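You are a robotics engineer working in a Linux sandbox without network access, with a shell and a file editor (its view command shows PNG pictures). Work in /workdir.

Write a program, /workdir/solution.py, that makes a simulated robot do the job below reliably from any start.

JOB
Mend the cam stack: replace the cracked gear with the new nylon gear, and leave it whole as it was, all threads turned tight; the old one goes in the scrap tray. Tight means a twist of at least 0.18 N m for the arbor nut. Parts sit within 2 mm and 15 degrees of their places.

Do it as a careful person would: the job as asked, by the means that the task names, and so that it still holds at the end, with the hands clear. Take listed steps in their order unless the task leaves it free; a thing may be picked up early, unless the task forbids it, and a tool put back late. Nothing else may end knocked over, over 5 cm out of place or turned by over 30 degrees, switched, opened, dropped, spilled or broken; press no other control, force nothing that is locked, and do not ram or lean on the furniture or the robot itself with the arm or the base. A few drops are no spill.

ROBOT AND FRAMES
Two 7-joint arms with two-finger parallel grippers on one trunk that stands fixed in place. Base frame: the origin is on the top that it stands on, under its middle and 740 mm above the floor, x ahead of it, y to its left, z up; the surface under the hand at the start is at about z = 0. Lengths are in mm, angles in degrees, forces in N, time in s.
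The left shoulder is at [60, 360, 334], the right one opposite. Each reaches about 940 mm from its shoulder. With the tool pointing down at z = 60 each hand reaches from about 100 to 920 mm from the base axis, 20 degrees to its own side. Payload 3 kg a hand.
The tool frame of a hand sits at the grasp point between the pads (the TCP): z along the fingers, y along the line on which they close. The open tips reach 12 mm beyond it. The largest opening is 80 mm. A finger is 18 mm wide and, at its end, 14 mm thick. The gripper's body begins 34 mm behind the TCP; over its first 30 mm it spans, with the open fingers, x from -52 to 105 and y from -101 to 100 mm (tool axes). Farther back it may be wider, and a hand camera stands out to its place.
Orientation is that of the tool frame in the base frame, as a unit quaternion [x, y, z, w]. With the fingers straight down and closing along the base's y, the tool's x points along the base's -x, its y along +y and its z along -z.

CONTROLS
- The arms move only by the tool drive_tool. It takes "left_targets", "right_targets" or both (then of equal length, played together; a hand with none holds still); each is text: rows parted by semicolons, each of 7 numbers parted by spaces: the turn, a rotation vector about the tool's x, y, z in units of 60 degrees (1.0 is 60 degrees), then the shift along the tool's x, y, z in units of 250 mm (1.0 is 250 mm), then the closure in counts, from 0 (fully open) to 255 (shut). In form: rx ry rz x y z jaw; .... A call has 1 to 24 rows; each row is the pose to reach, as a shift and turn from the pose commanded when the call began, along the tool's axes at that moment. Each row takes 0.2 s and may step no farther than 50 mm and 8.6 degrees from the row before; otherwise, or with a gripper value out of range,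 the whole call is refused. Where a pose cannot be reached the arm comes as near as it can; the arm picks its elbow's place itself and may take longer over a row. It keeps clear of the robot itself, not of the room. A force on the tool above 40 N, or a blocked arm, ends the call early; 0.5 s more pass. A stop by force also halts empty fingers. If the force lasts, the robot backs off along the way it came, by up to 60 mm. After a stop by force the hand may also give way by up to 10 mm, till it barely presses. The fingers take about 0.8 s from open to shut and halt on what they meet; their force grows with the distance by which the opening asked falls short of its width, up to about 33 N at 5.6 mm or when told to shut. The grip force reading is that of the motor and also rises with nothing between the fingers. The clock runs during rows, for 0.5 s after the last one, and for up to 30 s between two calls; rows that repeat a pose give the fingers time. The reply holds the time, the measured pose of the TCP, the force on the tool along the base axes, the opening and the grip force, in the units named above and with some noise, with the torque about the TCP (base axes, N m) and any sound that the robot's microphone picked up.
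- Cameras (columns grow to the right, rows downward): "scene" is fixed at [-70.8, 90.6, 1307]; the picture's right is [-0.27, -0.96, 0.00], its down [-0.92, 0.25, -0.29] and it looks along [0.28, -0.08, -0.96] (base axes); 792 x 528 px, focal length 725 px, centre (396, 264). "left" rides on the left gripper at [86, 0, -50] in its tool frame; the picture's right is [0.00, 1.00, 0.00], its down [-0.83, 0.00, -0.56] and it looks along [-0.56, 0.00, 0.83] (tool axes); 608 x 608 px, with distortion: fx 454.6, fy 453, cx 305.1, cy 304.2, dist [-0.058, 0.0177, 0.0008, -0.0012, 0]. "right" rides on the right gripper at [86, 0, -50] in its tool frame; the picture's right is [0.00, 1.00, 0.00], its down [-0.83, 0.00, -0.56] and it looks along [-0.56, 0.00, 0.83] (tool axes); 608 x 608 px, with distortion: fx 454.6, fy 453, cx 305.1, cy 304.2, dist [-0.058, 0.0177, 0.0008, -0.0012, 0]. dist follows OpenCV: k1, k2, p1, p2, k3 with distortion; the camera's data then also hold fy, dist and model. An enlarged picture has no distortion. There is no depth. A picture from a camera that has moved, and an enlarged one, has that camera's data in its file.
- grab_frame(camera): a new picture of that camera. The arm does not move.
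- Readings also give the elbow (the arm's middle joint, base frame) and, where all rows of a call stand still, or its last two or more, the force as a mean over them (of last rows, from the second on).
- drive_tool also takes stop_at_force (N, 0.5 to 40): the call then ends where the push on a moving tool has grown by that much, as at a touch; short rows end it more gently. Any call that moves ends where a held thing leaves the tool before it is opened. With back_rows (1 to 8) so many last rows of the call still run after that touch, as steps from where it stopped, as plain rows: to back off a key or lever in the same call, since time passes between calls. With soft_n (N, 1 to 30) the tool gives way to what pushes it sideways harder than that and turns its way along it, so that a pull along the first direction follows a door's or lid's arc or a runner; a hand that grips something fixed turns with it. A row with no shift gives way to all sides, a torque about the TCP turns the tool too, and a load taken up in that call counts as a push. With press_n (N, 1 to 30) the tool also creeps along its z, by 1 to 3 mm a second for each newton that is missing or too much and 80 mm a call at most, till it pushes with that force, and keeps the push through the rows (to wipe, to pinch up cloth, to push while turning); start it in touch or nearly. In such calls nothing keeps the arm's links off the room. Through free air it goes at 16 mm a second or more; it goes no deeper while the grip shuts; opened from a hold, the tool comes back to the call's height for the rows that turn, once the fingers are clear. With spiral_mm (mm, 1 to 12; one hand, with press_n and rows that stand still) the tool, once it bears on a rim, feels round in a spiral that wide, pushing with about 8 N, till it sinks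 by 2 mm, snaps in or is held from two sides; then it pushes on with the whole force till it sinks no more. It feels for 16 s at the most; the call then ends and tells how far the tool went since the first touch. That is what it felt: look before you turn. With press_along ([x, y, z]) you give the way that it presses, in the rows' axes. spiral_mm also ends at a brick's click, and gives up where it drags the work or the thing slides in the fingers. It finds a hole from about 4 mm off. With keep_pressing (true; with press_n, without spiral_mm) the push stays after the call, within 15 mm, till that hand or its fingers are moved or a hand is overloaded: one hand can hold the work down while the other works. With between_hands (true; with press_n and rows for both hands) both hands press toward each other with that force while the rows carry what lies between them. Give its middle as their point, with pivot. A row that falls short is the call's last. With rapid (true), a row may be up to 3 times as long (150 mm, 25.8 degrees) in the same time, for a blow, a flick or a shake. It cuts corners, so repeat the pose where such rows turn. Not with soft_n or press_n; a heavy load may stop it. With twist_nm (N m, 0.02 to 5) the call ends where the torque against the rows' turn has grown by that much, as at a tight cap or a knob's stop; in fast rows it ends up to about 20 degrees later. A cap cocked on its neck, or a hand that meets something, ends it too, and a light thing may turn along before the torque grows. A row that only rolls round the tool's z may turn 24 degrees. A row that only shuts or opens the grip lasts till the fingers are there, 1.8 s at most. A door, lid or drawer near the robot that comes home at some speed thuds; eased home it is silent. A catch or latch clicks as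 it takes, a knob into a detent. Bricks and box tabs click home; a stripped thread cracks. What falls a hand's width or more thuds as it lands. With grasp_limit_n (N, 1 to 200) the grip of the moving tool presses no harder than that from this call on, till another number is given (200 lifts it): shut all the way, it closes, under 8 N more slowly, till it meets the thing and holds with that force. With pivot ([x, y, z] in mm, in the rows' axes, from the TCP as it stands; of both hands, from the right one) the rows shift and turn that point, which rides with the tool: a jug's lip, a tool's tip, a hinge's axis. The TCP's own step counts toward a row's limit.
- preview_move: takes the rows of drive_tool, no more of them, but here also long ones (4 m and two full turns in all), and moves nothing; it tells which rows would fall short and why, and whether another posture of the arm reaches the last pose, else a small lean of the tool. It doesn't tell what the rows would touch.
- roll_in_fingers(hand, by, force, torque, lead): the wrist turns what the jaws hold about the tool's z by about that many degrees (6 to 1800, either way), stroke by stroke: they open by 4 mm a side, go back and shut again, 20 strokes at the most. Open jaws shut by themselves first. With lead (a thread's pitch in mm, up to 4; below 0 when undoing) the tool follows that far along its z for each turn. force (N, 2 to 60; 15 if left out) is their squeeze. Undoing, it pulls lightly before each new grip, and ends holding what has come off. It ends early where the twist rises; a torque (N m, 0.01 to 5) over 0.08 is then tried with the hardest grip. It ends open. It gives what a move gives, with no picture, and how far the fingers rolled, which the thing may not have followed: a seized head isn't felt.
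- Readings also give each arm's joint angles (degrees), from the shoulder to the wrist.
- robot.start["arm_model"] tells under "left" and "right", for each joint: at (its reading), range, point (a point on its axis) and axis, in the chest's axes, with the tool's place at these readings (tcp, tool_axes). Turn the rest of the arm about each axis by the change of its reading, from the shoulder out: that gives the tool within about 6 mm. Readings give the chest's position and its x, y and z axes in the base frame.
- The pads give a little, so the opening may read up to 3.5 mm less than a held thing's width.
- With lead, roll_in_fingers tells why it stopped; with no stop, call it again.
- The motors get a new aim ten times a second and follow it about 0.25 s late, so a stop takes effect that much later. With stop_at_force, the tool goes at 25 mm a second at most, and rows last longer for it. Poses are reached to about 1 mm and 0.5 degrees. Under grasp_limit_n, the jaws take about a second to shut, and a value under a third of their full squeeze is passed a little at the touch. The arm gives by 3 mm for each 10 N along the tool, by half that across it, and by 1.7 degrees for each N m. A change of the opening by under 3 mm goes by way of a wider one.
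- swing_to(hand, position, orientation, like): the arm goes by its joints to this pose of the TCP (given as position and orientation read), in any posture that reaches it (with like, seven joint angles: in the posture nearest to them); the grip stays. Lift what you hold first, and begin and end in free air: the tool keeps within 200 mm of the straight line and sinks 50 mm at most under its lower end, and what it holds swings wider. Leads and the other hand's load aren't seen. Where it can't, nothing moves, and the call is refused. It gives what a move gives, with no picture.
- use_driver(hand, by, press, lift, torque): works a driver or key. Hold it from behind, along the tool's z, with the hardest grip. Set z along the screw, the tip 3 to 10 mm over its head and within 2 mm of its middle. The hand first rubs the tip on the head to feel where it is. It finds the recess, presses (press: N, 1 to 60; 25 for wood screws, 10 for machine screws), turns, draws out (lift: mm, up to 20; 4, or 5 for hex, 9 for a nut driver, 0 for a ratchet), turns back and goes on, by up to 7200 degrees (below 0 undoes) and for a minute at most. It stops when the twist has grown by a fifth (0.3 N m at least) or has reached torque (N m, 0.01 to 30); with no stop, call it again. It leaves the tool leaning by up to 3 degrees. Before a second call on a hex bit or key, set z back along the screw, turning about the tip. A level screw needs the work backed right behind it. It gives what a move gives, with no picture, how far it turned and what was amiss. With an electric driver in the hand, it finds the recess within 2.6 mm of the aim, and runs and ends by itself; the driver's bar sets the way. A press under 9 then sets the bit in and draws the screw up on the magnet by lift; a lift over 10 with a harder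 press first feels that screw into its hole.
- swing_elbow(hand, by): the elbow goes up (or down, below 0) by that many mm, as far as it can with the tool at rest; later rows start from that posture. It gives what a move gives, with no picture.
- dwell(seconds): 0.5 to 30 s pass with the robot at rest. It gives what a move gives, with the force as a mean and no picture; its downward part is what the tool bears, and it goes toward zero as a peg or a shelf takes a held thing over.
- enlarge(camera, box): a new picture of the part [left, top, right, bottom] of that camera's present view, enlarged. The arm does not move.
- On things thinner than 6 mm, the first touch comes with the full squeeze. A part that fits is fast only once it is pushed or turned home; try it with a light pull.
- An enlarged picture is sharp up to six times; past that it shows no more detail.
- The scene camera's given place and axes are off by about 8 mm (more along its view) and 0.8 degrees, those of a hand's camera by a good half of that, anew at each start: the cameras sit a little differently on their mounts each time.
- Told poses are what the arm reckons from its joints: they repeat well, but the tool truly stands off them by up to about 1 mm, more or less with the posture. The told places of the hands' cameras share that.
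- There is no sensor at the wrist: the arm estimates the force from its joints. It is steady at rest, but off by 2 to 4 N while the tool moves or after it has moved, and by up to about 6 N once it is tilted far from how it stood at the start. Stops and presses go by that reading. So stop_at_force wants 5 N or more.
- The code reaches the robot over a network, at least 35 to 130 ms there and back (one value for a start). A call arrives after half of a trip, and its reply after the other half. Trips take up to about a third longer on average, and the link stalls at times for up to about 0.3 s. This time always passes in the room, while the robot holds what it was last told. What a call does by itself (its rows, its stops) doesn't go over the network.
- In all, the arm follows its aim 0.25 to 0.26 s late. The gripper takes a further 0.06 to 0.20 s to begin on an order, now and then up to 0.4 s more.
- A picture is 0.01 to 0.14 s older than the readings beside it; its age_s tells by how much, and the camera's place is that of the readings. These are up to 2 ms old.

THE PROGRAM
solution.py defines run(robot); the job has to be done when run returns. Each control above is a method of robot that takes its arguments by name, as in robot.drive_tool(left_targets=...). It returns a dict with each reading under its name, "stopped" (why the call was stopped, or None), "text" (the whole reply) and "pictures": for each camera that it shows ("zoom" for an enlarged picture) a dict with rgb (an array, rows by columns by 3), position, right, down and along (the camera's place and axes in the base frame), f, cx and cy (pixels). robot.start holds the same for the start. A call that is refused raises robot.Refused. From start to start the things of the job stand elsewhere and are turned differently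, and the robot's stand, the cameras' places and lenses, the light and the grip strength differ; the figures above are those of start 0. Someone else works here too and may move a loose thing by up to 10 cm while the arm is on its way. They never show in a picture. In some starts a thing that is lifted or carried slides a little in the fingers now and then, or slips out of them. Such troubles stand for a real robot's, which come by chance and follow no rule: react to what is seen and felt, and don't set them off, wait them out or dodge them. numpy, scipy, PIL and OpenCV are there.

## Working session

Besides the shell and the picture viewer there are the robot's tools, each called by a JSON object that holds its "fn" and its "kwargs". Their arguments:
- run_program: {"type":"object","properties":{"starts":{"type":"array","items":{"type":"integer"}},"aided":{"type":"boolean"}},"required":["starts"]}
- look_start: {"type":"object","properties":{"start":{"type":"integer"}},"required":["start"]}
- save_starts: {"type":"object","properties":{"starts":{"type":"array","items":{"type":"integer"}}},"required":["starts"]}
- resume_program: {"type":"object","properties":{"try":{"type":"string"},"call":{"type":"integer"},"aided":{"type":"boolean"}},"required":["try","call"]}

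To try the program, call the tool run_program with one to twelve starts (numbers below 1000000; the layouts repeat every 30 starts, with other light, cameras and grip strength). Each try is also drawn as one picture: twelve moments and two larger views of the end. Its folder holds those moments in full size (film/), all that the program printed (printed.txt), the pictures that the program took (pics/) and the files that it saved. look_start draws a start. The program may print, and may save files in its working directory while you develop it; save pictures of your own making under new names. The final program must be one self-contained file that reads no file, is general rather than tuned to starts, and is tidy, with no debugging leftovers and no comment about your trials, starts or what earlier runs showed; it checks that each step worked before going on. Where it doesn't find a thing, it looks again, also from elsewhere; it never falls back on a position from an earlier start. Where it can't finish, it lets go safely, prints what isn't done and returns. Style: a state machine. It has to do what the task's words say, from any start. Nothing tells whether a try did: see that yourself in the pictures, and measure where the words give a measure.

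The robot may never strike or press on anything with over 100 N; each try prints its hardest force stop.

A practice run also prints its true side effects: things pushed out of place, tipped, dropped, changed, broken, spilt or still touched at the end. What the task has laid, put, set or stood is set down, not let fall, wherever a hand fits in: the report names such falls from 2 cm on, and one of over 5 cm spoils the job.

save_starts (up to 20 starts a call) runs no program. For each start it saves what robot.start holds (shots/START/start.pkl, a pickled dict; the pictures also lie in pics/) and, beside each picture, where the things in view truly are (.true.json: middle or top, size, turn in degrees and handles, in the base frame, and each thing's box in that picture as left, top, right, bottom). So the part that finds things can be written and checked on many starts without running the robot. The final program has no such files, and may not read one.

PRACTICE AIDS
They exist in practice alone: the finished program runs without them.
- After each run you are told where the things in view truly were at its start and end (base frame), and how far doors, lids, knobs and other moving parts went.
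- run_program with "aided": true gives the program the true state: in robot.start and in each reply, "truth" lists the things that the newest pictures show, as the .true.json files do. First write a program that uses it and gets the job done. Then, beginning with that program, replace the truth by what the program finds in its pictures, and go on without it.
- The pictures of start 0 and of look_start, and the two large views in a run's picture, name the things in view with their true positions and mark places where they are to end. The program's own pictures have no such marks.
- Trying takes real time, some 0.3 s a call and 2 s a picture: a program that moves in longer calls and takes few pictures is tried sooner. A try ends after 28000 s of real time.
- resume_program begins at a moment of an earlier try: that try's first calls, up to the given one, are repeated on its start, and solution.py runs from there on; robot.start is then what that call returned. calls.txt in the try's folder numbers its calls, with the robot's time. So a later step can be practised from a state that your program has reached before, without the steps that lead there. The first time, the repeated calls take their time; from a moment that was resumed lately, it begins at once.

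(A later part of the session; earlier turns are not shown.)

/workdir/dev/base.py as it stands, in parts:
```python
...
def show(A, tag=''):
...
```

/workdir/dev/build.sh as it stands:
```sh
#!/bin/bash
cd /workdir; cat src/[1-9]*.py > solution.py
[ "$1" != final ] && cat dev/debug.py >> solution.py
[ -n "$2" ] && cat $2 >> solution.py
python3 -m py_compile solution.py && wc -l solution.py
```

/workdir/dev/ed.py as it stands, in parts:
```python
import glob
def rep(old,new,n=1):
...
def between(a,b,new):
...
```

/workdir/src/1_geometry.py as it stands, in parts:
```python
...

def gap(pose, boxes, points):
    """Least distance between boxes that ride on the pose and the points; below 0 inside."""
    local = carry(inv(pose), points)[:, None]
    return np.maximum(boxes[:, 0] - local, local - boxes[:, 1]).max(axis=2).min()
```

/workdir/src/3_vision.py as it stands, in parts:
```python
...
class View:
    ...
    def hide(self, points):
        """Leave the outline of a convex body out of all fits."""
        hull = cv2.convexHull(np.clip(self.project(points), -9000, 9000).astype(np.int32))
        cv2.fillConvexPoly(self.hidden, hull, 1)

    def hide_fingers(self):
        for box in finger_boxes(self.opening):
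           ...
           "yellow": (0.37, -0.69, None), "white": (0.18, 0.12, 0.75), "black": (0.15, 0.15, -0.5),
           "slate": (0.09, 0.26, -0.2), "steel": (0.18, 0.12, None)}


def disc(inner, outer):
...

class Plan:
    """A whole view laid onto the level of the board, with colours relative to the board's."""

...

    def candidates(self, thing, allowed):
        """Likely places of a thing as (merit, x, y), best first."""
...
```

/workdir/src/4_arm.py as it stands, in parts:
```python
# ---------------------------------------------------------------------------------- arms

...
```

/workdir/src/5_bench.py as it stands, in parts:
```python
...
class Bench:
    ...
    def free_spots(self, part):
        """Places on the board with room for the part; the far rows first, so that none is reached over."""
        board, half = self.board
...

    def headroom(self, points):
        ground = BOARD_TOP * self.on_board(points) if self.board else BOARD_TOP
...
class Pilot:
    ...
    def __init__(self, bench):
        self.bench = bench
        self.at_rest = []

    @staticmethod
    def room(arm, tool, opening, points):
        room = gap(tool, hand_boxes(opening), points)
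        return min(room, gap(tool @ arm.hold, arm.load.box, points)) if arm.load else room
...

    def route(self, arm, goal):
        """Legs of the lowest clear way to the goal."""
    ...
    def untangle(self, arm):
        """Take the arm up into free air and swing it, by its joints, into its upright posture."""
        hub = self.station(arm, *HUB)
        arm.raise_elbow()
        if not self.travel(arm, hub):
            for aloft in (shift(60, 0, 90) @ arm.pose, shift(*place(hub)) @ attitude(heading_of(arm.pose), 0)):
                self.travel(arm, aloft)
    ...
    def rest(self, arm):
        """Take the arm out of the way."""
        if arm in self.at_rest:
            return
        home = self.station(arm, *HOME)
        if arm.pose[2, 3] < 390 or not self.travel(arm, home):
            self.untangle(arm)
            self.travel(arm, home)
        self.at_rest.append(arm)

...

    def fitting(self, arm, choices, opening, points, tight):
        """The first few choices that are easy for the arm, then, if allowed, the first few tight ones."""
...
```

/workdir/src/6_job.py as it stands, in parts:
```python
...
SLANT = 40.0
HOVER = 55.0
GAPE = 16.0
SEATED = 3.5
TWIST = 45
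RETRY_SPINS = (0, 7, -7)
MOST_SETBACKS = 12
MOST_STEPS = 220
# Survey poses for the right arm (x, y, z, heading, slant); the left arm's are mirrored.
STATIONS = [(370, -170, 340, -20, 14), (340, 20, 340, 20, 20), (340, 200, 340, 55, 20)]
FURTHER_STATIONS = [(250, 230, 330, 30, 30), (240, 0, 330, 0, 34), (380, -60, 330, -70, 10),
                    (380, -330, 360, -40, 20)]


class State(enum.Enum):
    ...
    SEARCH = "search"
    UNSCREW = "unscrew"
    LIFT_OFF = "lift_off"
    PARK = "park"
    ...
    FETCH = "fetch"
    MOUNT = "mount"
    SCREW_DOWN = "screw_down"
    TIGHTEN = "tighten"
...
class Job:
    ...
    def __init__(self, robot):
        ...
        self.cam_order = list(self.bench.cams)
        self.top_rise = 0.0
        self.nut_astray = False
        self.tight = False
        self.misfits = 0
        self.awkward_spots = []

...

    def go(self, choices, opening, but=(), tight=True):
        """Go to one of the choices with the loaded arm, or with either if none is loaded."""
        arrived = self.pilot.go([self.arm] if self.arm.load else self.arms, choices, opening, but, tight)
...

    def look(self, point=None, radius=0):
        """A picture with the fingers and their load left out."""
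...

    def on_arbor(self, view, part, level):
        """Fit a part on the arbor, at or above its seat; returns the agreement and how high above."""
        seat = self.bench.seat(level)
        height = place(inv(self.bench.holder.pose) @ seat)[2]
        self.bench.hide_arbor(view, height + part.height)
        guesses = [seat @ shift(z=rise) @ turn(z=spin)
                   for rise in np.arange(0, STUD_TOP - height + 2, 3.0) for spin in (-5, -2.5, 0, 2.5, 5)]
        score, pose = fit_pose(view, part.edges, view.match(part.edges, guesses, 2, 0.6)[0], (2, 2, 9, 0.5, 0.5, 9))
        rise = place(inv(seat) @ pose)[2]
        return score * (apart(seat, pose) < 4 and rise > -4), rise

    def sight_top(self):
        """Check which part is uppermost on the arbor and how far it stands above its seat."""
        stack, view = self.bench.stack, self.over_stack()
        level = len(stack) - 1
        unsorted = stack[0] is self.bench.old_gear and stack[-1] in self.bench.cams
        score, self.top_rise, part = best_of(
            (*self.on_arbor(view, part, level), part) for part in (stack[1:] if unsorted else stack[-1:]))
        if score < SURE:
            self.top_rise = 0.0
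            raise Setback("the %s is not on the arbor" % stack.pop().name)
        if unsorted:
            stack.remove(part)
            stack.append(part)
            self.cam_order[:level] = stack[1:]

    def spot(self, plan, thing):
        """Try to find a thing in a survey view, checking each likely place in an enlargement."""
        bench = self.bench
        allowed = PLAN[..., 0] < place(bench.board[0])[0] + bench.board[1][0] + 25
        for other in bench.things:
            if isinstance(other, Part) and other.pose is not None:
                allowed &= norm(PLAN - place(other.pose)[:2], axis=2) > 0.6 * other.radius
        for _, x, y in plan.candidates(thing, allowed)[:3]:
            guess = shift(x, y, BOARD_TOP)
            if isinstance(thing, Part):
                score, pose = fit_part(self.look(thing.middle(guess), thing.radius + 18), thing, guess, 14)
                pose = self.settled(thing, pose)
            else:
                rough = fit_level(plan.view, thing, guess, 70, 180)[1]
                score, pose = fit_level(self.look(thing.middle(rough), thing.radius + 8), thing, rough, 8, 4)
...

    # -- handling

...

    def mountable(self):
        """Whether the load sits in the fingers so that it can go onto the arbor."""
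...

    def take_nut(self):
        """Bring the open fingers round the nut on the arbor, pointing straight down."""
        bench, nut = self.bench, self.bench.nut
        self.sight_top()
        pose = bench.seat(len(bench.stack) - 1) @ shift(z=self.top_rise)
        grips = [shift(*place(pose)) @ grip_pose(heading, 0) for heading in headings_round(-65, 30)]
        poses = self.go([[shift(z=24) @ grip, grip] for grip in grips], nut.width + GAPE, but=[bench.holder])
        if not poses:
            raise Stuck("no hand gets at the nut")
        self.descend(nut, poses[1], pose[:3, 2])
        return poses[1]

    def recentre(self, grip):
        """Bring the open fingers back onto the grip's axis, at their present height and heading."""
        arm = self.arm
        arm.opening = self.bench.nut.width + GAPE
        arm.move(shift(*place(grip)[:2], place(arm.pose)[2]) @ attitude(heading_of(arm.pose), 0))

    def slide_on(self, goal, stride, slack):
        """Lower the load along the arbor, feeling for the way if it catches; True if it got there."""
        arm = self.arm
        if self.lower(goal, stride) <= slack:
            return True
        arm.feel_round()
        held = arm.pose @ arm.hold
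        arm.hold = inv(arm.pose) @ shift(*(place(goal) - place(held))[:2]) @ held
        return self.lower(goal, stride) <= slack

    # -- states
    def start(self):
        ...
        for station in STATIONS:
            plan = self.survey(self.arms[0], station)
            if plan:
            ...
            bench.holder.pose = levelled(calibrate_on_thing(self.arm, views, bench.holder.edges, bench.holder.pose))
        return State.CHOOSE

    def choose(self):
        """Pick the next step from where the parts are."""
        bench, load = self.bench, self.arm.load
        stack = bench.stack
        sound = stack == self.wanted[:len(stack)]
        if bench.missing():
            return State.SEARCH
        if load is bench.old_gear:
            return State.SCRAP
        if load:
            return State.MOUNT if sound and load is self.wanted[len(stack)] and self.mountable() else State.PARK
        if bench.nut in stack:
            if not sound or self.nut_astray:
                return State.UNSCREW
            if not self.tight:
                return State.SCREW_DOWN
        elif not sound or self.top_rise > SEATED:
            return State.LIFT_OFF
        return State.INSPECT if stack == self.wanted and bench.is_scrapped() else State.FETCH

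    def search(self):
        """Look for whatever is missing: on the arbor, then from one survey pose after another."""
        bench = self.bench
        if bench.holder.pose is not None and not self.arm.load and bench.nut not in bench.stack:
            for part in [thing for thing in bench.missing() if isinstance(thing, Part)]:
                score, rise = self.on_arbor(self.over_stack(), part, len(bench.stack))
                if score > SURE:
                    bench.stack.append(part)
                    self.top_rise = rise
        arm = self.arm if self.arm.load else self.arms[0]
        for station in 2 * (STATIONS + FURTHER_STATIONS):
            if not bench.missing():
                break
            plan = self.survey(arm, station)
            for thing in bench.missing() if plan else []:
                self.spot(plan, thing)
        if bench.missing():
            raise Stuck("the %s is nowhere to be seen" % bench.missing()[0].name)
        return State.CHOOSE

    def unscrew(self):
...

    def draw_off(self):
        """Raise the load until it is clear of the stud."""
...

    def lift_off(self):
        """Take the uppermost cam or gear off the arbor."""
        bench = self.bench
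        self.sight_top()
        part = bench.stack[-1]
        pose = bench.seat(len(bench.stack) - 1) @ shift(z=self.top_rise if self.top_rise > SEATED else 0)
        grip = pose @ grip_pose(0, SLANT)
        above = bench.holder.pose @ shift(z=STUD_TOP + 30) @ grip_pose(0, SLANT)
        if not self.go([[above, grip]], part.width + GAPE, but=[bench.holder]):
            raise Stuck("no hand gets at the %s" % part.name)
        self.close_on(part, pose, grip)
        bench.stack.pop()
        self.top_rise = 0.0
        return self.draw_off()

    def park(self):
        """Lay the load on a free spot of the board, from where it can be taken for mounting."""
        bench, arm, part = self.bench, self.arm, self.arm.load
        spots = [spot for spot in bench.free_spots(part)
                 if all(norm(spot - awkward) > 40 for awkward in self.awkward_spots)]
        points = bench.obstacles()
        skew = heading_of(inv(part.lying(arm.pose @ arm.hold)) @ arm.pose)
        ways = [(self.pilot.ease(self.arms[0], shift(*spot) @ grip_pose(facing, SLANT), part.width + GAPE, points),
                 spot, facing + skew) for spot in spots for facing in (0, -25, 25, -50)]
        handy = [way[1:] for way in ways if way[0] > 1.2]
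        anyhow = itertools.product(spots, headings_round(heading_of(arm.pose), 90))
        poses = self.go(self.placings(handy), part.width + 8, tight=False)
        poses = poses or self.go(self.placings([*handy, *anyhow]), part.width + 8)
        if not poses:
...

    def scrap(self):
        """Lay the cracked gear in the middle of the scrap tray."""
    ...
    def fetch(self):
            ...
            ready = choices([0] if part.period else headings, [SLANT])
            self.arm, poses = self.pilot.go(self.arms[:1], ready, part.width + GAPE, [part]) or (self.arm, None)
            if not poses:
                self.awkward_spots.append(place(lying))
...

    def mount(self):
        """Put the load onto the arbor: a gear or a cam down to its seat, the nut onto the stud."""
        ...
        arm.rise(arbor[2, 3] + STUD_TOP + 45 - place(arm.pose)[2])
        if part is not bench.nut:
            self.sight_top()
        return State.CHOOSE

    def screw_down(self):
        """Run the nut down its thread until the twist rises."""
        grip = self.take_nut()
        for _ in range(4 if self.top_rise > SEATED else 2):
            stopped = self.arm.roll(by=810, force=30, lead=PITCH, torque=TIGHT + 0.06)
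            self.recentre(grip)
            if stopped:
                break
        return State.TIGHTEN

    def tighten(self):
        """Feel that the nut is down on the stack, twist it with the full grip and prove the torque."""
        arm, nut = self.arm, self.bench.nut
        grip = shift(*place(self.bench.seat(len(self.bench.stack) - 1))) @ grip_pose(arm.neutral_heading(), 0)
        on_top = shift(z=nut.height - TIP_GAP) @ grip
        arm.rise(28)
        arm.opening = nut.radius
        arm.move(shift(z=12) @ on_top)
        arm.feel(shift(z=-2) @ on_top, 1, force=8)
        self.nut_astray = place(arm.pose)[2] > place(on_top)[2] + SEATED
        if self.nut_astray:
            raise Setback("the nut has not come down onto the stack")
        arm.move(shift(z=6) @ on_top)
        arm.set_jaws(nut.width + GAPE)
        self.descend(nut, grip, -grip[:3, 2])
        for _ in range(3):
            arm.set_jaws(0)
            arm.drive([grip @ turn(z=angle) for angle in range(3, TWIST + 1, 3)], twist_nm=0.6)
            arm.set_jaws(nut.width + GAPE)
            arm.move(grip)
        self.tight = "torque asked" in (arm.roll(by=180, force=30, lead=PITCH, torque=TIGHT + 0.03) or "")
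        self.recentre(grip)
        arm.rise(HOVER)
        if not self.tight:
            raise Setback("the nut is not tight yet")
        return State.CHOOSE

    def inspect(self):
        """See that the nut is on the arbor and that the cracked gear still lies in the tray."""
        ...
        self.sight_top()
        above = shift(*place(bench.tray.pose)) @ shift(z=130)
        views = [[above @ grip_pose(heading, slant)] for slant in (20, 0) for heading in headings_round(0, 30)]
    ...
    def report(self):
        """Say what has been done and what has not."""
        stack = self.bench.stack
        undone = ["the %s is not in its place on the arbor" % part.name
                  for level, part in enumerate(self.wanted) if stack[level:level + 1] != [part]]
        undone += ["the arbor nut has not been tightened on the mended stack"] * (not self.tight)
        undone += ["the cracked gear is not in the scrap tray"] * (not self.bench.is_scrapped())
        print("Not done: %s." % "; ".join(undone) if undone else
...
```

```bash
cd /workdir && cp -r src /tmp/src_ctx3 && cat > /tmp/e.py <<'E'
exec(open('/workdir/dev/ed.py').read())
rep('''SEATED = 3.5
TWIST = 45
''','''SEATED = 3.5
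SQUARE = 9.0
NUT_LIFT = 3.5
ROLL = 810
TWIST = 45
''')
rep('''    UNSCREW = "unscrew"
''','''    APPRAISE = "appraise"
    UNSCREW = "unscrew"
''')
rep('''    MOUNT = "mount"
''','''    TURN_OVER = "turn_over"
    MOUNT = "mount"
''')
rep('''        self.top_rise = 0.0
        self.nut_astray = False
        self.tight = False
        self.misfits = 0
''','''        self.placed = 0  # how many parts, from the bottom up, are known to be as wanted
        self.top = np.eye(4)  # pose of the uppermost part relative to its seat
        self.misfits = 0
''')
between('''    def go(self, choices, opening, but=(), tight=True):
        """Go to one''','''    def look(self''','''    def use(self, arm):
        """Work with this arm from now on; its camera is calibrated the first time."""
        self.arm = arm
        if not arm.pad_view:
            calibrate_on_pads(arm.picture())

    def go(self, choices, opening, but=(), arms=None):
        """Go to one of the choices: with the loaded arm, else with the first of the arms that can."""
        arrived = self.pilot.go([self.arm] if self.arm.load else arms or self.arms, choices, opening, but)
        if not arrived:
            return None
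        self.use(arrived[0])
        return arrived[1]

''')
between('''    def on_arbor(self''','''    # -- handling''','''    def on_arbor(self, view, part, level):
        """Fit a part on the arbor; returns the agreement and how it is raised and spun from its seat."""
        seat = self.bench.seat(level)
        height = place(inv(self.bench.holder.pose) @ seat)[2]
        self.bench.hide_arbor(view, height + part.height)
        spins = np.arange(-30, 31, 2.5)
        guesses = [seat @ shift(z=rise) @ turn(z=spin)
                   for rise in np.arange(0, STUD_TOP - height + 2, 3.0) for spin in spins[2 * abs(spins) <= part.period]]
        score, pose = fit_pose(view, part.edges, view.match(part.edges, guesses, 2, 0.6)[0], (2, 2, 9, 0.5, 0.5, 9))
        rise = place(inv(seat) @ pose)[2]
        return score * (apart(seat, pose) < 4 and rise > -4), shift(z=rise) @ turn(z=yaw(inv(seat) @ pose))

    def sight_top(self):
        """Check which part is uppermost on the arbor and how it sits there; returns the view."""
        stack, view = self.bench.stack, self.over_stack()
        level = len(stack) - 1
        unsorted = stack[0] is self.bench.old_gear and stack[-1] in self.bench.cams
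        score, self.top, part = best_of(
            (*self.on_arbor(view, part, level), part) for part in (stack[1:] if unsorted else stack[-1:]))
        if score < SURE:
            self.placed = min(self.placed, level)
            raise Setback("the %s is not on the arbor" % stack.pop().name)
        if unsorted:
            stack.remove(part)
            stack.append(part)
            self.cam_order[:level] = stack[1:]
        return view

    def spot(self, plan, thing):
        """Try to find a thing in a survey view, checking each likely place in an enlargement."""
        bench = self.bench
        allowed = PLAN[..., 0] < place(bench.board[0])[0] + bench.board[1][0] + 25
        for other in bench.things:
            if isinstance(other, Part) and other.pose is not None:
                allowed &= norm(PLAN - place(other.pose)[:2], axis=2) > 0.6 * other.radius
        places = plan.by_colour(thing, allowed)[:3]
        if isinstance(thing, Part) and thing.colour in GREYS:
            places = plan.by_shape(thing, allowed)[:2] + places
        for x, y in places:
            guess = shift(x, y, BOARD_TOP)
            if isinstance(thing, Part):
                score, pose = fit_part(self.look(thing.middle(guess), thing.radius + 18), thing, guess, 14)
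                pose = self.settled(thing, pose)
            else:
                rough = fit_level(plan.view, thing, guess, 70, 180)[1]
                score, pose = fit_level(self.look(thing.middle(rough), thing.radius + 8), thing, rough, 8, 4)
                pose = levelled(pose)
            if score > FOUND:
                thing.pose = pose
                return

    def survey(self, station):
        """Take a whole view from a survey pose; None if the arm cannot get there."""
        arm = self.arm if self.arm.load else self.arms[0]
        if not self.go([[self.pilot.station(arm, *station)]], FULLY_OPEN, arms=[arm]):
            return None
        view = self.look()
        if self.bench.holder.pose is not None:
            self.bench.hide_stack(view, len(self.bench.stack))
        return Plan(view)

''')
between('''    def take_nut(self):''','''    def slide_on(self''','''    def take_nut(self):
        """Feel for the top of the nut on the arbor, then bring the open fingers round it.

        The fingertips stay well above the top cam, which they would drag round otherwise.
        Returns how far the nut stands above its seat.
        """
        bench, nut = self.bench, self.bench.nut
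        seat = shift(*place(bench.seat(len(bench.stack) - 1)))
        tops = [seat @ shift(z=nut.height - TIP_GAP) @ grip_pose(heading, 0) for heading in headings_round(-65, 30)]
        poses = self.go([[shift(z=16) @ top, shift(z=-12) @ top, top] for top in tops], nut.radius, but=[bench.holder])
        if not poses:
            raise Stuck("no hand gets at the nut")
        arm, top = self.arm, poses[-1]
        arm.set_jaws(nut.radius)
        arm.feel(shift(z=-5) @ top, 1, force=8)
        rise = place(arm.pose)[2] - place(top)[2]
        if rise < -SEATED:
            raise Setback("the fingers do not feel the nut")
        arm.move(shift(z=rise + 5) @ top)
        arm.set_jaws(nut.width + GAPE)
        self.descend(nut, shift(z=rise + TIP_GAP + NUT_LIFT - nut.height) @ top, seat[:3, 2])
        return rise

    def leave_nut(self):
        self.arm.set_jaws(self.bench.nut.width + GAPE)
        self.arm.rise(26)

''')
rep('''            plan = self.survey(self.arms[0], station)''','''            plan = self.survey(station)''')
between('''    def choose(self):''','''    def draw_off(self):''','''    def choose(self):
        """Pick the next step from where the parts are."""
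        bench, load, level = self.bench, self.arm.load, len(self.bench.stack)
        if bench.missing():
            return State.SEARCH
        if load is bench.old_gear:
            return State.SCRAP
        if load and tilt(self.arm.hold) < 90:
            return State.TURN_OVER
        if load:
            due = level == self.placed and load is self.wanted[level]
            return State.MOUNT if due and self.mountable() else State.PARK
        if level > self.placed:
            return State.APPRAISE
        return State.INSPECT if level == len(self.wanted) and bench.is_scrapped() else State.FETCH

    def search(self):
        """Look for whatever is missing: on the arbor, then from one survey pose after another."""
        bench = self.bench
        if bench.holder.pose is not None and not self.arm.load and bench.nut not in bench.stack:
            for part in [thing for thing in bench.missing() if isinstance(thing, Part)]:
                if self.on_arbor(self.over_stack(), part, len(bench.stack))[0] > SURE:
                    bench.stack.append(part)
        for station in 2 * (STATIONS + FURTHER_STATIONS):
            if not bench.missing():
                break
            plan = self.survey(station)
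            for thing in bench.missing() if plan else []:
                self.spot(plan, thing)
        if bench.missing():
            raise Stuck("the %s is nowhere to be seen" % bench.missing()[0].name)
        return State.CHOOSE

    def appraise(self):
        """Look at the uppermost part on the arbor and decide whether it stays."""
        self.sight_top()
        belongs = self.bench.stack == self.wanted[:self.placed + 1]
        if self.bench.nut in self.bench.stack:
            return State.SCREW_DOWN if belongs else State.UNSCREW
        if not belongs or place(self.top)[2] > SEATED or abs(yaw(self.top)) > SQUARE:
            return State.LIFT_OFF
        self.placed += 1
        return State.CHOOSE

    def unscrew(self):
        """Turn the nut off its thread and lift it clear."""
        for _ in range(6):
            self.take_nut()
            arm = self.arm
            arm.roll(by=-ROLL, force=30, lead=-PITCH)
            if arm.holds(self.bench.nut):
                arm.set_jaws(0)
                arm.load, arm.hold = self.bench.stack.pop(), inv(shift(z=NUT_LIFT) @ grip_pose(0, 0))
                return self.draw_off()
            self.leave_nut()
        raise Setback("the nut did not come off")

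''')
between('''    def lift_off(self):''','''    def scrap(self):''','''    def lift_off(self):
        """Take the uppermost cam or gear off the arbor."""
        bench = self.bench
        part, rise, spin = bench.stack[-1], place(self.top)[2], yaw(self.top)
        pose = bench.seat(len(bench.stack) - 1) @ shift(z=rise * (rise > SEATED)) @ turn(z=spin * (abs(spin) > SQUARE))
        grip = pose @ grip_pose(0, SLANT)
        above = shift(z=STUD_TOP + 30 - place(inv(bench.holder.pose) @ pose)[2]) @ grip
        if not self.go([[above, grip]], part.width + GAPE, but=[bench.holder]):
            raise Stuck("no hand gets at the %s" % part.name)
        self.close_on(part, pose, grip)
        bench.stack.pop()
        return self.draw_off()

    def park(self):
        """Lay the load on a free spot of the board, from where it can be taken for mounting."""
        arm, part = self.arm, self.arm.load
        spots = [spot for spot in self.bench.free_spots(part)
                 if all(norm(spot - awkward) > 40 for awkward in self.awkward_spots)]
        skews = [heading_of(inv(part.lying(arm.pose @ arm.hold)) @ arm.pose)] if part.period else (0, -90, 180)
        handy = [(spot, facing + skew) for spot, facing in self.handy_ways(part, spots) for skew in skews]
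        anyhow = itertools.product(spots, headings_round(heading_of(arm.pose), 45))
        poses = self.go(self.placings(handy), part.width + 8) or self.go(self.placings(anyhow), part.width + 8)
        if not poses:
            raise Stuck("there is no free spot for the %s" % part.name)
        self.set_down(poses[1])
        return State.CHOOSE

''')
rep('''    def mountable(self):''','''    def handy_ways(self, part, spots):
        """Spots and facings from which the right hand can take a part ready for mounting.

        Easy ones come first, and among them those at which the part spoils the fewest others.
        """
        opening, points, ways = part.width + GAPE, self.bench.obstacles(), []
        spoilt, middles = np.zeros(len(spots)), np.reshape(spots, (-1, 3)) + [0, 0, part.height / 2]
        for (index, spot), facing in itertools.product(enumerate(spots), range(-180, 180, 15)):
            grip = shift(*spot) @ grip_pose(facing, SLANT)
            ease = self.pilot.ease(self.arms[0], [grip, shift(z=HOVER) @ grip], opening, points)
            if ease > 0.2:
                ways.append((min(ease, 1.1), index, facing))
                spoilt += (ease > 0.6) * (gaps(grip, hand_boxes(opening), middles) < part.radius + 8)
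        ways.sort(key=lambda way: (-way[0], spoilt[way[1]]))
        return [(spots[index], facing) for _, index, facing in ways]

    def mountable(self):''')
rep('''            self.arm, poses = self.pilot.go(self.arms[:1], ready, part.width + GAPE, [part]) or (self.arm, None)
''','''            poses = self.go(ready, part.width + GAPE, [part], self.arms[:1])
''')
rep('''    def mount(self):''','''    def turn_over(self):
        """Pass a part that is held by its underside to the other hand, which takes it by its top."""
        giver, part, pilot = self.arm, self.arm.load, self.pilot
        taker = next(arm for arm in self.arms if arm is not giver)
        for arm in (giver, taker):
            pilot.untangle(arm)
        self.use(taker)
        self.use(giver)
        offer = pilot.station(giver, *MEETING) @ turn(z=45)
        grips = [offer @ giver.hold @ grip_pose(heading_of(inv(giver.hold)) + across, 0) for across in (90, -90)]
        grip = max(grips, key=lambda tool: tool[2, 0])
        if not (pilot.travel(giver, offer) and pilot.travel(taker, grip @ shift(z=-STANDOFF), [grip])):
            raise Stuck("the hands do not meet to turn the %s over" % part.name)
        taker.set_jaws(part.width + GAPE)
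        taker.feel(grip, 3, force=12)
        taker.set_jaws(0)
        if taker.holds(part):
            taker.load, taker.hold, giver.load = part, inv(taker.pose) @ giver.pose @ giver.hold, None
            self.use(taker)
        empty = giver if taker.load else taker
        empty.set_jaws(part.width + GAPE)
        empty.move(empty.aim.pose @ shift(z=-STANDOFF))
        for arm in (empty, self.arm):
            pilot.untangle(arm)
        if empty is taker:
            raise Setback("the %s hand did not take over the %s" % (taker.side, part.name))
        self.sight_load()
        return State.CHOOSE

    def mount(self):''')
rep('''        if part is not bench.nut:
            self.sight_top()
        return State.CHOOSE
''','''        return State.CHOOSE
''')
between('''    def screw_down(self):''','''        above = shift(*place(bench.tray.pose))''','''    def screw_down(self):
        """Run the nut down its thread until the twist rises."""
        for _ in range(4):
            self.take_nut()
            stopped = self.arm.roll(by=ROLL, force=30, lead=PITCH, torque=TIGHT + 0.06)
            self.leave_nut()
            if stopped:
                break
        return State.TIGHTEN

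    def tighten(self):
        """Feel that the nut is down on the stack, twist it with the full grip and prove the torque."""
        if self.take_nut() > SEATED:
            self.placed -= 1
            raise Setback("the nut has not come down onto the stack")
        arm, grip = self.arm, self.arm.aim.pose
        for _ in range(3):
            arm.set_jaws(0)
            arm.drive([grip @ turn(z=angle) for angle in range(3, TWIST + 1, 3)], twist_nm=0.6)
            arm.set_jaws(self.bench.nut.width + GAPE)
            arm.move(grip)
        stopped = arm.roll(by=180, force=30, lead=PITCH, torque=TIGHT + 0.03)
        self.leave_nut()
        if "torque asked" not in (stopped or ""):
            raise Setback("the nut is not tight yet")
        self.placed += 1
        return State.CHOOSE

    def inspect(self):
        """See that the top cam has kept its turn under the nut, and that the cracked gear lies in the tray."""
        bench, cams = self.bench, len(self.cam_order)
        view = self.sight_top()
        view.hide(carry(bench.seat(cams + 1), bench.nut.surface * [1.05, 1.05, 1]))
        score, off = self.on_arbor(view, self.cam_order[-1], cams)
        if score > FOUND and abs(yaw(off)) > SQUARE + 3:
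            self.placed = 1
            raise Setback("the cams have turned with the nut")
''')
between('''        stack = self.bench.stack
        undone =''','''        undone += ["the cracked gear''','''        undone = ["the %s is not in its place on the arbor" % part.name for part in self.wanted[self.placed:-1]]
        undone += ["the arbor nut is not tight on the mended stack"] * (self.placed < len(self.wanted))
''')
rep('''HOVER = 55.0
''','''HOVER = 55.0
STANDOFF = 70.0
''')
rep('''                    (380, -330, 360, -40, 20)]
''','''                    (380, -330, 360, -40, 20)]
MEETING = (400, -10, 350, 90, 90)
''')
# geometry / pilot
between('''def gap(pose''','''# ------''','''def gaps(pose, boxes, points):
    """Each point's distance from the nearest of the boxes that ride on the pose; below 0 inside."""
    local = carry(inv(pose), points)[:, None]
    return np.maximum(boxes[:, 0] - local, local - boxes[:, 1]).max(axis=2).min(axis=1)


''') if False else None
rep('''def gap(pose, boxes, points):
    """Least distance between boxes that ride on the pose and the points; below 0 inside."""
    local = carry(inv(pose), points)[:, None]
    return np.maximum(boxes[:, 0] - local, local - boxes[:, 1]).max(axis=2).min()
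''','''def gaps(pose, boxes, points):
    """Each point's distance from the nearest of the boxes that ride on the pose; below 0 inside."""
    local = carry(inv(pose), points).T
    return np.maximum(boxes[:, 0, :, None] - local, local - boxes[:, 1, :, None]).max(axis=1).min(axis=0)
''')
between('''        room = gap(tool, hand_boxes''','''    def route(self''','''        room = gaps(tool, hand_boxes(opening), points).min()
        return min(room, gaps(tool @ arm.hold, arm.load.box, points).min()) if arm.load and laden else room

    def ease(self, arm, tools, opening, points, laden=False):
        """1 or more for poses with room and joint travel to spare, 0 or less for unfit ones."""
        ease, hand = math.inf, corners(hand_boxes(opening))
        for tool in tools:
            ease = min(ease, (self.room(arm, tool, opening, points, laden) - 1) / 8)
            if ease <= 0 or self.bench.headroom(carry(tool, hand)) < -0.5:
                return 0
            joints, margin = arm.chain.solve(tool)
            if tilt(tool) < 150:
                margin = min(margin, joints[5] - 8)  # a slanted hand needs a bent wrist to be steered
            wrist = arm.chain.forward(joints)[1][5]
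            other_shoulder = norm((wrist - arm.shoulder * [1, -1, 1])[:2])
            mast = norm(self.bench.mast - wrist, axis=1).min()
            ease = min(ease, (margin - 4) / 14, (other_shoulder - 250) / 50, (mast - 70) / 50)
        return ease

''')
rep('''    def room(arm, tool, opening, points):''','''    def room(arm, tool, opening, points, laden=True):''')
between('''    def fitting(self''',None,'''    def fitting(self, arm, choices, opening, points):
        """The first few choices that are easy for the arm, then the first few tight ones."""
        for least, most in [(1, math.inf), (0, 1)]:
            yield from itertools.islice(
                (poses for poses in choices if least < self.ease(arm, poses, opening, points, laden=True) <= most), 8)

    def go(self, arms, choices, opening, but=()):
        """Take an arm to the first pose of one of the choices, whose other poses it can reach too.

        Earlier arms and choices are preferred. Returns the arm and the choice, or None.
        """
        points = self.bench.obstacles(but)
        for arm, afresh in itertools.product(arms, (False, True)):
            for count, poses in enumerate(self.fitting(arm, choices, opening, points)):
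                if count == 0:
                    (self.untangle if afresh else self.call)(arm)
                if not arm.load:
                    arm.opening = opening
                if self.travel(arm, poses[0], poses[1:]):
                    return arm, poses
        return None


''')
rep('''        if arm in self.at_rest:
            self.at_rest.remove(arm)
            self.untangle(arm)
''','''        if arm in self.at_rest:
            self.untangle(arm)
''')
rep('''        hub = self.station(arm, *HUB)
        arm.raise_elbow()
''','''        hub = self.station(arm, *HUB)
        self.at_rest.discard(arm)
        arm.raise_elbow()
''')
rep("self.at_rest = []","self.at_rest = set()")
rep("self.at_rest.append(arm)","self.at_rest.add(arm)")
between('''        """Places on the board with room''','''    def headroom''','''        """Places well inside the board's edge with room for the part."""
        board, half = self.board
        spots = carry(board, grid(*(np.arange(size - 45, 45 - size, -26) for size in half), [0]))
        points = self.obstacles()
        low = points[points[:, 2] < 60, :2]
        if self.tray.pose is not None:
            low = np.vstack([low, place(self.tray.pose)[:2]])
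        return [spot for spot in spots if norm(low - spot[:2], axis=1).min() > part.radius + 18]

''')
rep('''        hull = cv2.convexHull(np.clip(self.project(points), -9000, 9000).astype(np.int32))
        cv2.fillConvexPoly(self.hidden, hull, 1)
''','''        hull = cv2.convexHull(np.clip(self.project(points), -9000, 9000).astype(np.int32))
        cv2.fillConvexPoly(self.hidden, hull, 1)
        self.fields = {}
''')
between('''    def candidates(self''',None,'''    def by_colour(self, thing, allowed):
        """Places where a patch of the thing's colour and size stands out, best first."""
        like, seen = self.likeness(thing.colour, BOARD_TOP + 11)
        size = min(thing.radius, 54)

        def mean_over(inner, outer):
            kernel = disc(inner, outer)
            return cv2.filter2D(like, -1, kernel) / np.maximum(cv2.filter2D(np.float32(seen), -1, kernel), 0.4)

        merit = mean_over(0.3 * size, 0.8 * size) - mean_over(1.2 * size, 1.2 * size + 9)
        return peaks(merit * (allowed & (cv2.filter2D(np.float32(seen), -1, disc(0, size)) > 0.92)), size, 0.08)

    def by_shape(self, part, allowed):
        """Places where edges run round as a part's rim and its bore do, best first."""
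        colours, seen = self.lay(BOARD_TOP + 12)
        gx, gy = np.gradient(colours, axis=(0, 1))
        power = (gx * gx + gy * gy).sum(axis=2)
        weight = seen / (power + 8 * np.median(power[seen]))
        field = [np.float32(weight * term.sum(axis=2)) for term in (gx * gx - gy * gy, 2 * gx * gy)]

        def roundness(inner, outer):
            kernel = disc(inner, outer)
            angle = 2 * np.arctan2(*(np.indices(kernel.shape) - len(kernel) // 2)[::-1])
            return sum(cv2.filter2D(term, -1, kernel * wave(angle)) for term, wave in zip(field, (np.cos, np.sin)))

        merit = np.minimum(roundness(0.9 * part.radius - 1, part.radius + 1), roundness(3, 7))
        return peaks(merit * allowed, part.radius, 0.2)


''')
rep('''class Plan:
''','''def peaks(merit, size, least):
    """Places of the plan where the merit is the highest within about that size, best first."""
    best = (merit >= cv2.dilate(merit, np.ones((int(size),) * 2, np.uint8))) & (merit > least)
    return PLAN[best][np.argsort(-merit[best])].tolist()


class Plan:
''')
rep('''"steel": (0.18, 0.12, None)}
''','''"steel": (0.18, 0.12, None)}
GREYS = ("white", "black", "steel")
''')
E
python3 /tmp/e.py && dev/build.sh && cat > /tmp/t.py <<'E'
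import sys; sys.argv=['x']; __name__='m'
exec(open('/workdir/dev/show.py').read())
_p=peaks
def peaks(m,s,l):
    best = (m >= cv2.dilate(m, np.ones((int(s),) * 2, np.uint8))) & (m > 0.05)
    return sorted(np.c_[m[best],PLAN[best]].round(2).tolist(),reverse=True)
nut=THINGS['arbor nut']
for n in (68,72,76,80,84,88,92):
    v=getview('016_start1',n); v.hide_fingers(); p=Plan(v); t=time.time()
    print(n,p.by_shape(nut,PLAN[...,0]<522)[:4],round(time.time()-t,2))
for s in (1,2,3,7,8,9,11,12,13,14):
    run='016_start%d'%s; out=[]
    for n,d in enumerate(views(run)[:12]):
        if d['f']<500:
            v=getview(run,n); v.hide_fingers(); out.append(Plan(v).by_shape(THINGS['nylon gear'],PLAN[...,0]<470)[:2])
    print(s,out[1:])
E
python3 /tmp/t.py
```

```text
1735 solution.py
68 [[0.65, 394.0, -102.0], [0.3, 362.0, 16.0], [0.3, 286.0, 146.0], [0.28, 274.0, 132.0]] 0.05
72 [[0.7, 490.0, 158.0], [0.57, 396.0, -108.0], [0.33, 216.0, 26.0], [0.32, 360.0, 124.0]] 0.04
76 [[0.66, 490.0, 158.0], [0.45, 12.0, -14.0], [0.31, 430.0, -66.0], [0.3, 362.0, 124.0]] 0.05
80 [[0.58, 490.0, 158.0], [0.51, 358.0, 102.0], [0.28, 210.0, 30.0], [0.28, 60.0, 278.0]] 0.05
84 [[0.57, 398.0, -106.0], [0.49, 488.0, 158.0], [0.29, 356.0, 108.0], [0.27, 360.0, 38.0]] 0.05
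88 [[0.66, 396.0, -102.0], [0.51, 490.0, 160.0], [0.41, 64.0, 264.0], [0.35, 362.0, 16.0]] 0.05
92 [[0.7, 396.0, -96.0], [0.37, 214.0, 14.0], [0.29, 366.0, -70.0], [0.28, 418.0, -142.0]] 0.05
1 [[[0.91, 274.0, -146.0], [0.4, 302.0, 122.0]], [[0.84, 274.0, -148.0], [0.6, 298.0, 80.0]], [[0.76, 272.0, -148.0], [0.34, 314.0, 46.0]]]
2 [[[0.67, 198.0, -230.0], [0.33, 346.0, 16.0]], [[0.39, 300.0, -50.0], [0.38, 200.0, -232.0]], [[0.35, 320.0, -32.0], [0.34, 316.0, -84.0]]]
3 [[[0.67, 168.0, -96.0], [0.34, 242.0, 54.0]], [[0.71, 168.0, -98.0], [0.43, 236.0, 14.0]], [[0.63, 166.0, -98.0], [0.33, 254.0, -16.0]]]
7 [[[0.67, 192.0, -26.0], [0.35, 300.0, 118.0]], [[0.84, 192.0, -30.0], [0.53, 298.0, 78.0]], [[0.68, 192.0, -34.0], [0.29, 350.0, 122.0]]]
8 [[[0.73, 150.0, -38.0], [0.32, 302.0, 86.0]], [[0.72, 150.0, -38.0], [0.38, 236.0, 142.0]], [[0.61, 148.0, -38.0], [0.36, 256.0, 108.0]]]
9 [[[0.63, 142.0, -244.0], [0.32, 238.0, -4.0]], [[0.65, 142.0, -246.0], [0.33, 234.0, -50.0]], [[0.33, 264.0, -28.0], [0.31, 252.0, -84.0]]]
11 [[[0.82, 236.0, -118.0], [0.31, 352.0, 36.0]], [[0.81, 234.0, -118.0], [0.62, 298.0, 80.0]], [[0.68, 234.0, -122.0], [0.29, 314.0, 44.0]]]
12 [[[0.56, 146.0, -102.0], [0.29, 264.0, 76.0]], [[0.62, 148.0, -104.0], [0.4, 236.0, 80.0]], [[0.52, 148.0, -106.0], [0.37, 256.0, 44.0]]]
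13 [[[0.78, 220.0, -66.0], [0.34, 352.0, 34.0]], [[0.73, 220.0, -68.0], [0.58, 298.0, 78.0]], [[0.68, 218.0, -70.0], [0.31, 314.0, 46.0]]]
14 [[[0.44, 300.0, 118.0], [0.44, 184.0, -44.0]], [[0.53, 298.0, 76.0], [0.49, 186.0, -46.0]], [[0.42, 186.0, -46.0], [0.3, 316.0, 44.0]]]
```

```bash
cd /workdir && cat > /tmp/e.py <<'E'
exec(open('/workdir/dev/ed.py').read())
rep('''        if isinstance(thing, Part) and thing.colour in GREYS:
            places = plan.by_shape(thing, allowed)[:2] + places
''','''        if isinstance(thing, Part):
            places[1:1] = plan.by_shape(thing, allowed)[:2]
''')
rep('''GREYS = ("white", "black", "steel")
''','')
E
python3 /tmp/e.py; cat > dev/simpark.py <<'E'
exec(open('/workdir/dev/fake.py').read())
from multiprocessing import Pool
def truth(n):
    T={}
    for f in glob.glob(f'/workdir/shots/{n}/**/*.true.json',recursive=True):
        d=json.load(open(f)); d=d if isinstance(d,list) else d.get('things',d)
        for t in d: T[t['name']]=t
    return T
def one(n):
    T=truth(n); g=lambda k:[t for nm,t in T.items() if k in nm][0]
    P=lambda t:(t.get('middle') or t.get('top') or t.get('centre') or t.get('position'))
    h=P(g('holder')); j=mkjob(round(h[0]/10)*10,round(h[1]/10)*10,n); b=j.bench; arm=j.arms[0]
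    b.tray.pose=shift(*P(g('tray'))[:2],11)@turn(z=g('tray')['yaw']+90); b.new_gear.pose=shift(*P(g('nylon'))[:2],11)@turn(z=g('nylon')['yaw']+90)
    out='%2d h%s '%(n,np.round(h[:2]))
    for k in range(5):
        part=b.stack.pop(); arm.load=part; arm.hold=inv(grip_pose(0,SLANT if part.period else 0)); t=time.time()
        ways=j.handy_ways(part,b.free_spots(part))
        ch=j.placings([(s,f+k_) for s,f in ways for k_ in ([0] if part.period else (0,-90,180))])
        c=next(j.pilot.fitting(arm,ch,part.width+8,b.obstacles()),None)
        if c is None: return out+' FAIL'
        part.pose=c[1]@arm.hold; out+='%d:(%d %d y%d e%.1f) '%(len(ways),*place(part.pose)[:2],yaw(part.pose),j.pilot.ease(arm,c,part.width+8,b.obstacles([part]),True)); arm.load=None
    b.stack=[]; b.new_gear.pose=None
    ways=j.handy_ways(b.new_gear,b.free_spots(b.new_gear)); pts=b.obstacles()
    e=[j.pilot.ease(arm,[shift(*s)@grip_pose(f,SLANT)],67,pts) for s,f in ways]
    return out+' gear ways %d easy %d facings %s  %.1fs'%(len(ways),sum(x>1 for x in e),len({f for s,f in ways}),time.time()-t)
if __name__=='__main__':
    print(list(truth(0).values())[0], list(truth(0)))
    for o in Pool(4).map(one,range(15)): print(o)
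E
python3 dev/simpark.py
```

```text
{'name': 'nylon gear', 'centre': [370.0, 26.0, 20.0], 'size': [52.0, 52.0, 18.0], 'yaw': 106.0, 'tilt': 0, 'foot_top_z': [11.0, 29.0]} ['nylon gear', 'pattern cam', 'arbor nut', 'cracked gear', 'cams scrap', 'cam stack leaflet', 'cam stack job board', 'scrap tray', 'cam arbor holder']multiprocessing.pool.RemoteTraceback: 
"""
Traceback (most recent call last):
  File "/workdir/dev/simpark.py", line 12, in one
    h=P(g('holder')); j=mkjob(round(h[0]/10)*10,round(h[1]/10)*10,n); b=j.bench; arm=j.arms[0]
        ~^^^^^^^^^^
  File "/workdir/dev/simpark.py", line 10, in <lambda>
    T=truth(n); g=lambda k:[t for nm,t in T.items() if k in nm][0]
                           ~~~~~~~~~~~~~~~~~~~~~~~~~~~~~~~~~~~~^^^
IndexError: list index out of range
"""

The above exception was the direct cause of the following exception:

Traceback (most recent call last):
  File "/workdir/dev/simpark.py", line 28, in <module>
    for o in Pool(4).map(one,range(15)): print(o)
             ~~~~~~~~~~~^^^^^^^^^^^^^^^
IndexError: list index out of range
```

```bash
cd /workdir && python3 - <<'E'
s=open('dev/simpark.py').read()
a=s.index('def truth'); b=s.index("    out='%2d")
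s=s[:a]+'''import re
def one(n):
    f=sorted(glob.glob(f'/workdir/runs/01[3-6]_start{n}/log.txt'))
    if not f: return ''
    L=open(f[-1]).read()
    def g(k):
        m=re.search(k+r' 0\\.[5-9]\\d \\((\\S+) (\\S+) \\S+ y(\\S+)',L); x,y,a=map(float,m.groups()); return shift(x,y,11)@turn(z=a)
    h=place(g('holder')); j=mkjob(round(h[0]/10)*10,round(h[1]/10)*10,n); b=j.bench; arm=j.arms[0]
    b.tray.pose=g('tray'); b.new_gear.pose=g('nylon gear')
'''+s[b:]
s=s.replace("    print(list(truth(0).values())[0], list(truth(0)))\n","")
open('dev/simpark.py','w').write(s)
E
python3 dev/simpark.py
```

```text
 0 h[271.  21.] 548:(399 294 y-165 e1.6) 490:(374 113 y-59 e1.2) 440:(192 190 y135 e1.1) 334:(373 217 y0 e1.1) 261:(270 295 y-180 e1.4)  gear ways 154 easy 5 facings 22  18.6s
 1 h[323.  70.] 495:(450 319 y-165 e1.3) 393:(450 189 y-45 e1.4) 341:(397 293 y15 e1.1) 273:(294 345 y150 e1.3) 210:(242 240 y150 e1.3)  gear ways 278 easy 52 facings 22  17.6s
 2 h[319. -31.] 850:(450 89 y180 e3.2) 735:(450 245 y-14 e1.3) 676:(242 62 y-29 e1.2) 608:(241 245 y-180 e1.3) 516:(372 245 y15 e1.3)  gear ways 438 easy 73 facings 22  26.6s
 3 h[272.  18.] 507:(400 295 y-165 e1.6) 442:(374 113 y-59 e1.2) 389:(192 190 y135 e1.1) 283:(373 217 y0 e1.1) 210:(270 295 y-180 e1.4)  gear ways 154 easy 5 facings 21  17.5s
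 4 h[272. 121.] 225:(400 239 y180 e2.1) 157:(295 369 y150 e1.1) 109:(269 264 y-165 e1.0) 57:(347 317 y119 e0.8) 40:(218 -47 y-75 e0.8)  gear ways 60 easy 4 facings 18  9.5s
 5 h[272. 118.] 199:(400 239 y180 e2.1) 162:(400 -150 y-45 e1.3) 145:(296 369 y150 e1.1) 97:(270 265 y-165 e1.0) 43:(348 317 y119 e0.8)  gear ways 23 easy 0 facings 12  10.0s
 6 h[320.  18.] 672:(450 295 y180 e2.2) 560:(424 113 y-59 e1.6) 506:(242 139 y-135 e1.1) 421:(242 269 y-180 e1.1) 319:(320 295 y-180 e1.7)  gear ways 356 easy 41 facings 22  19.2s
 7 h[319.  70.] 484:(450 319 y-165 e1.3) 399:(424 -201 y75 e1.1) 389:(450 189 y-45 e1.4) 337:(397 293 y15 e1.1) 268:(294 345 y150 e1.3)  gear ways 213 easy 24 facings 21  17.8s
 8 h[272. 118.] 182:(400 239 y180 e2.1) 150:(400 -150 y-29 e1.2) 143:(296 395 y150 e1.1) 114:(270 265 y-150 e1.2) 51:(348 317 y119 e0.8)  gear ways 22 easy 0 facings 11  10.4s
 9 h[270. -30.] 653:(400 245 y180 e2.1) 569:(374 63 y-59 e1.6) 513:(192 89 y-135 e1.1) 447:(218 219 y-180 e1.1) 291:(296 245 y-180 e1.7)  gear ways 225 easy 22 facings 24  13.3s
10 h[321. 120.] 335:(268 5 y-90 e1.3) 283:(449 239 y0 e1.2) 246:(398 394 y105 e1.2) 200:(372 317 y119 e1.5) 139:(294 239 y-135 e1.2)  gear ways 209 easy 31 facings 24  16.4s
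11 h[322.  71.] 457:(450 319 y-165 e1.3) 375:(424 -201 y75 e1.1) 367:(450 189 y-45 e1.4) 315:(397 293 y15 e1.1) 246:(294 345 y150 e1.3)  gear ways 213 easy 24 facings 22  15.8s
12 h[269.  70.] 346:(400 189 y180 e2.7) 272:(373 267 y15 e1.1) 225:(296 345 y150 e1.3) 179:(270 215 y-150 e1.4) 72:(218 -174 y-165 e0.8)  gear ways 77 easy 0 facings 20  9.6s
13 h[321.  70.] 448:(450 319 y-165 e1.3) 374:(424 -201 y75 e1.1) 366:(450 189 y-45 e1.4) 314:(397 293 y15 e1.1) 246:(294 345 y150 e1.3)  gear ways 185 easy 22 facings 22  7.1s
14 h[319.  67.] 593:(450 319 y-165 e1.3) 482:(267 -201 y-165 e1.1) 409:(450 188 y-45 e1.4) 357:(398 293 y15 e1.1) 288:(293 345 y150 e1.3)  gear ways 291 easy 39 facings 23  8.0s
```

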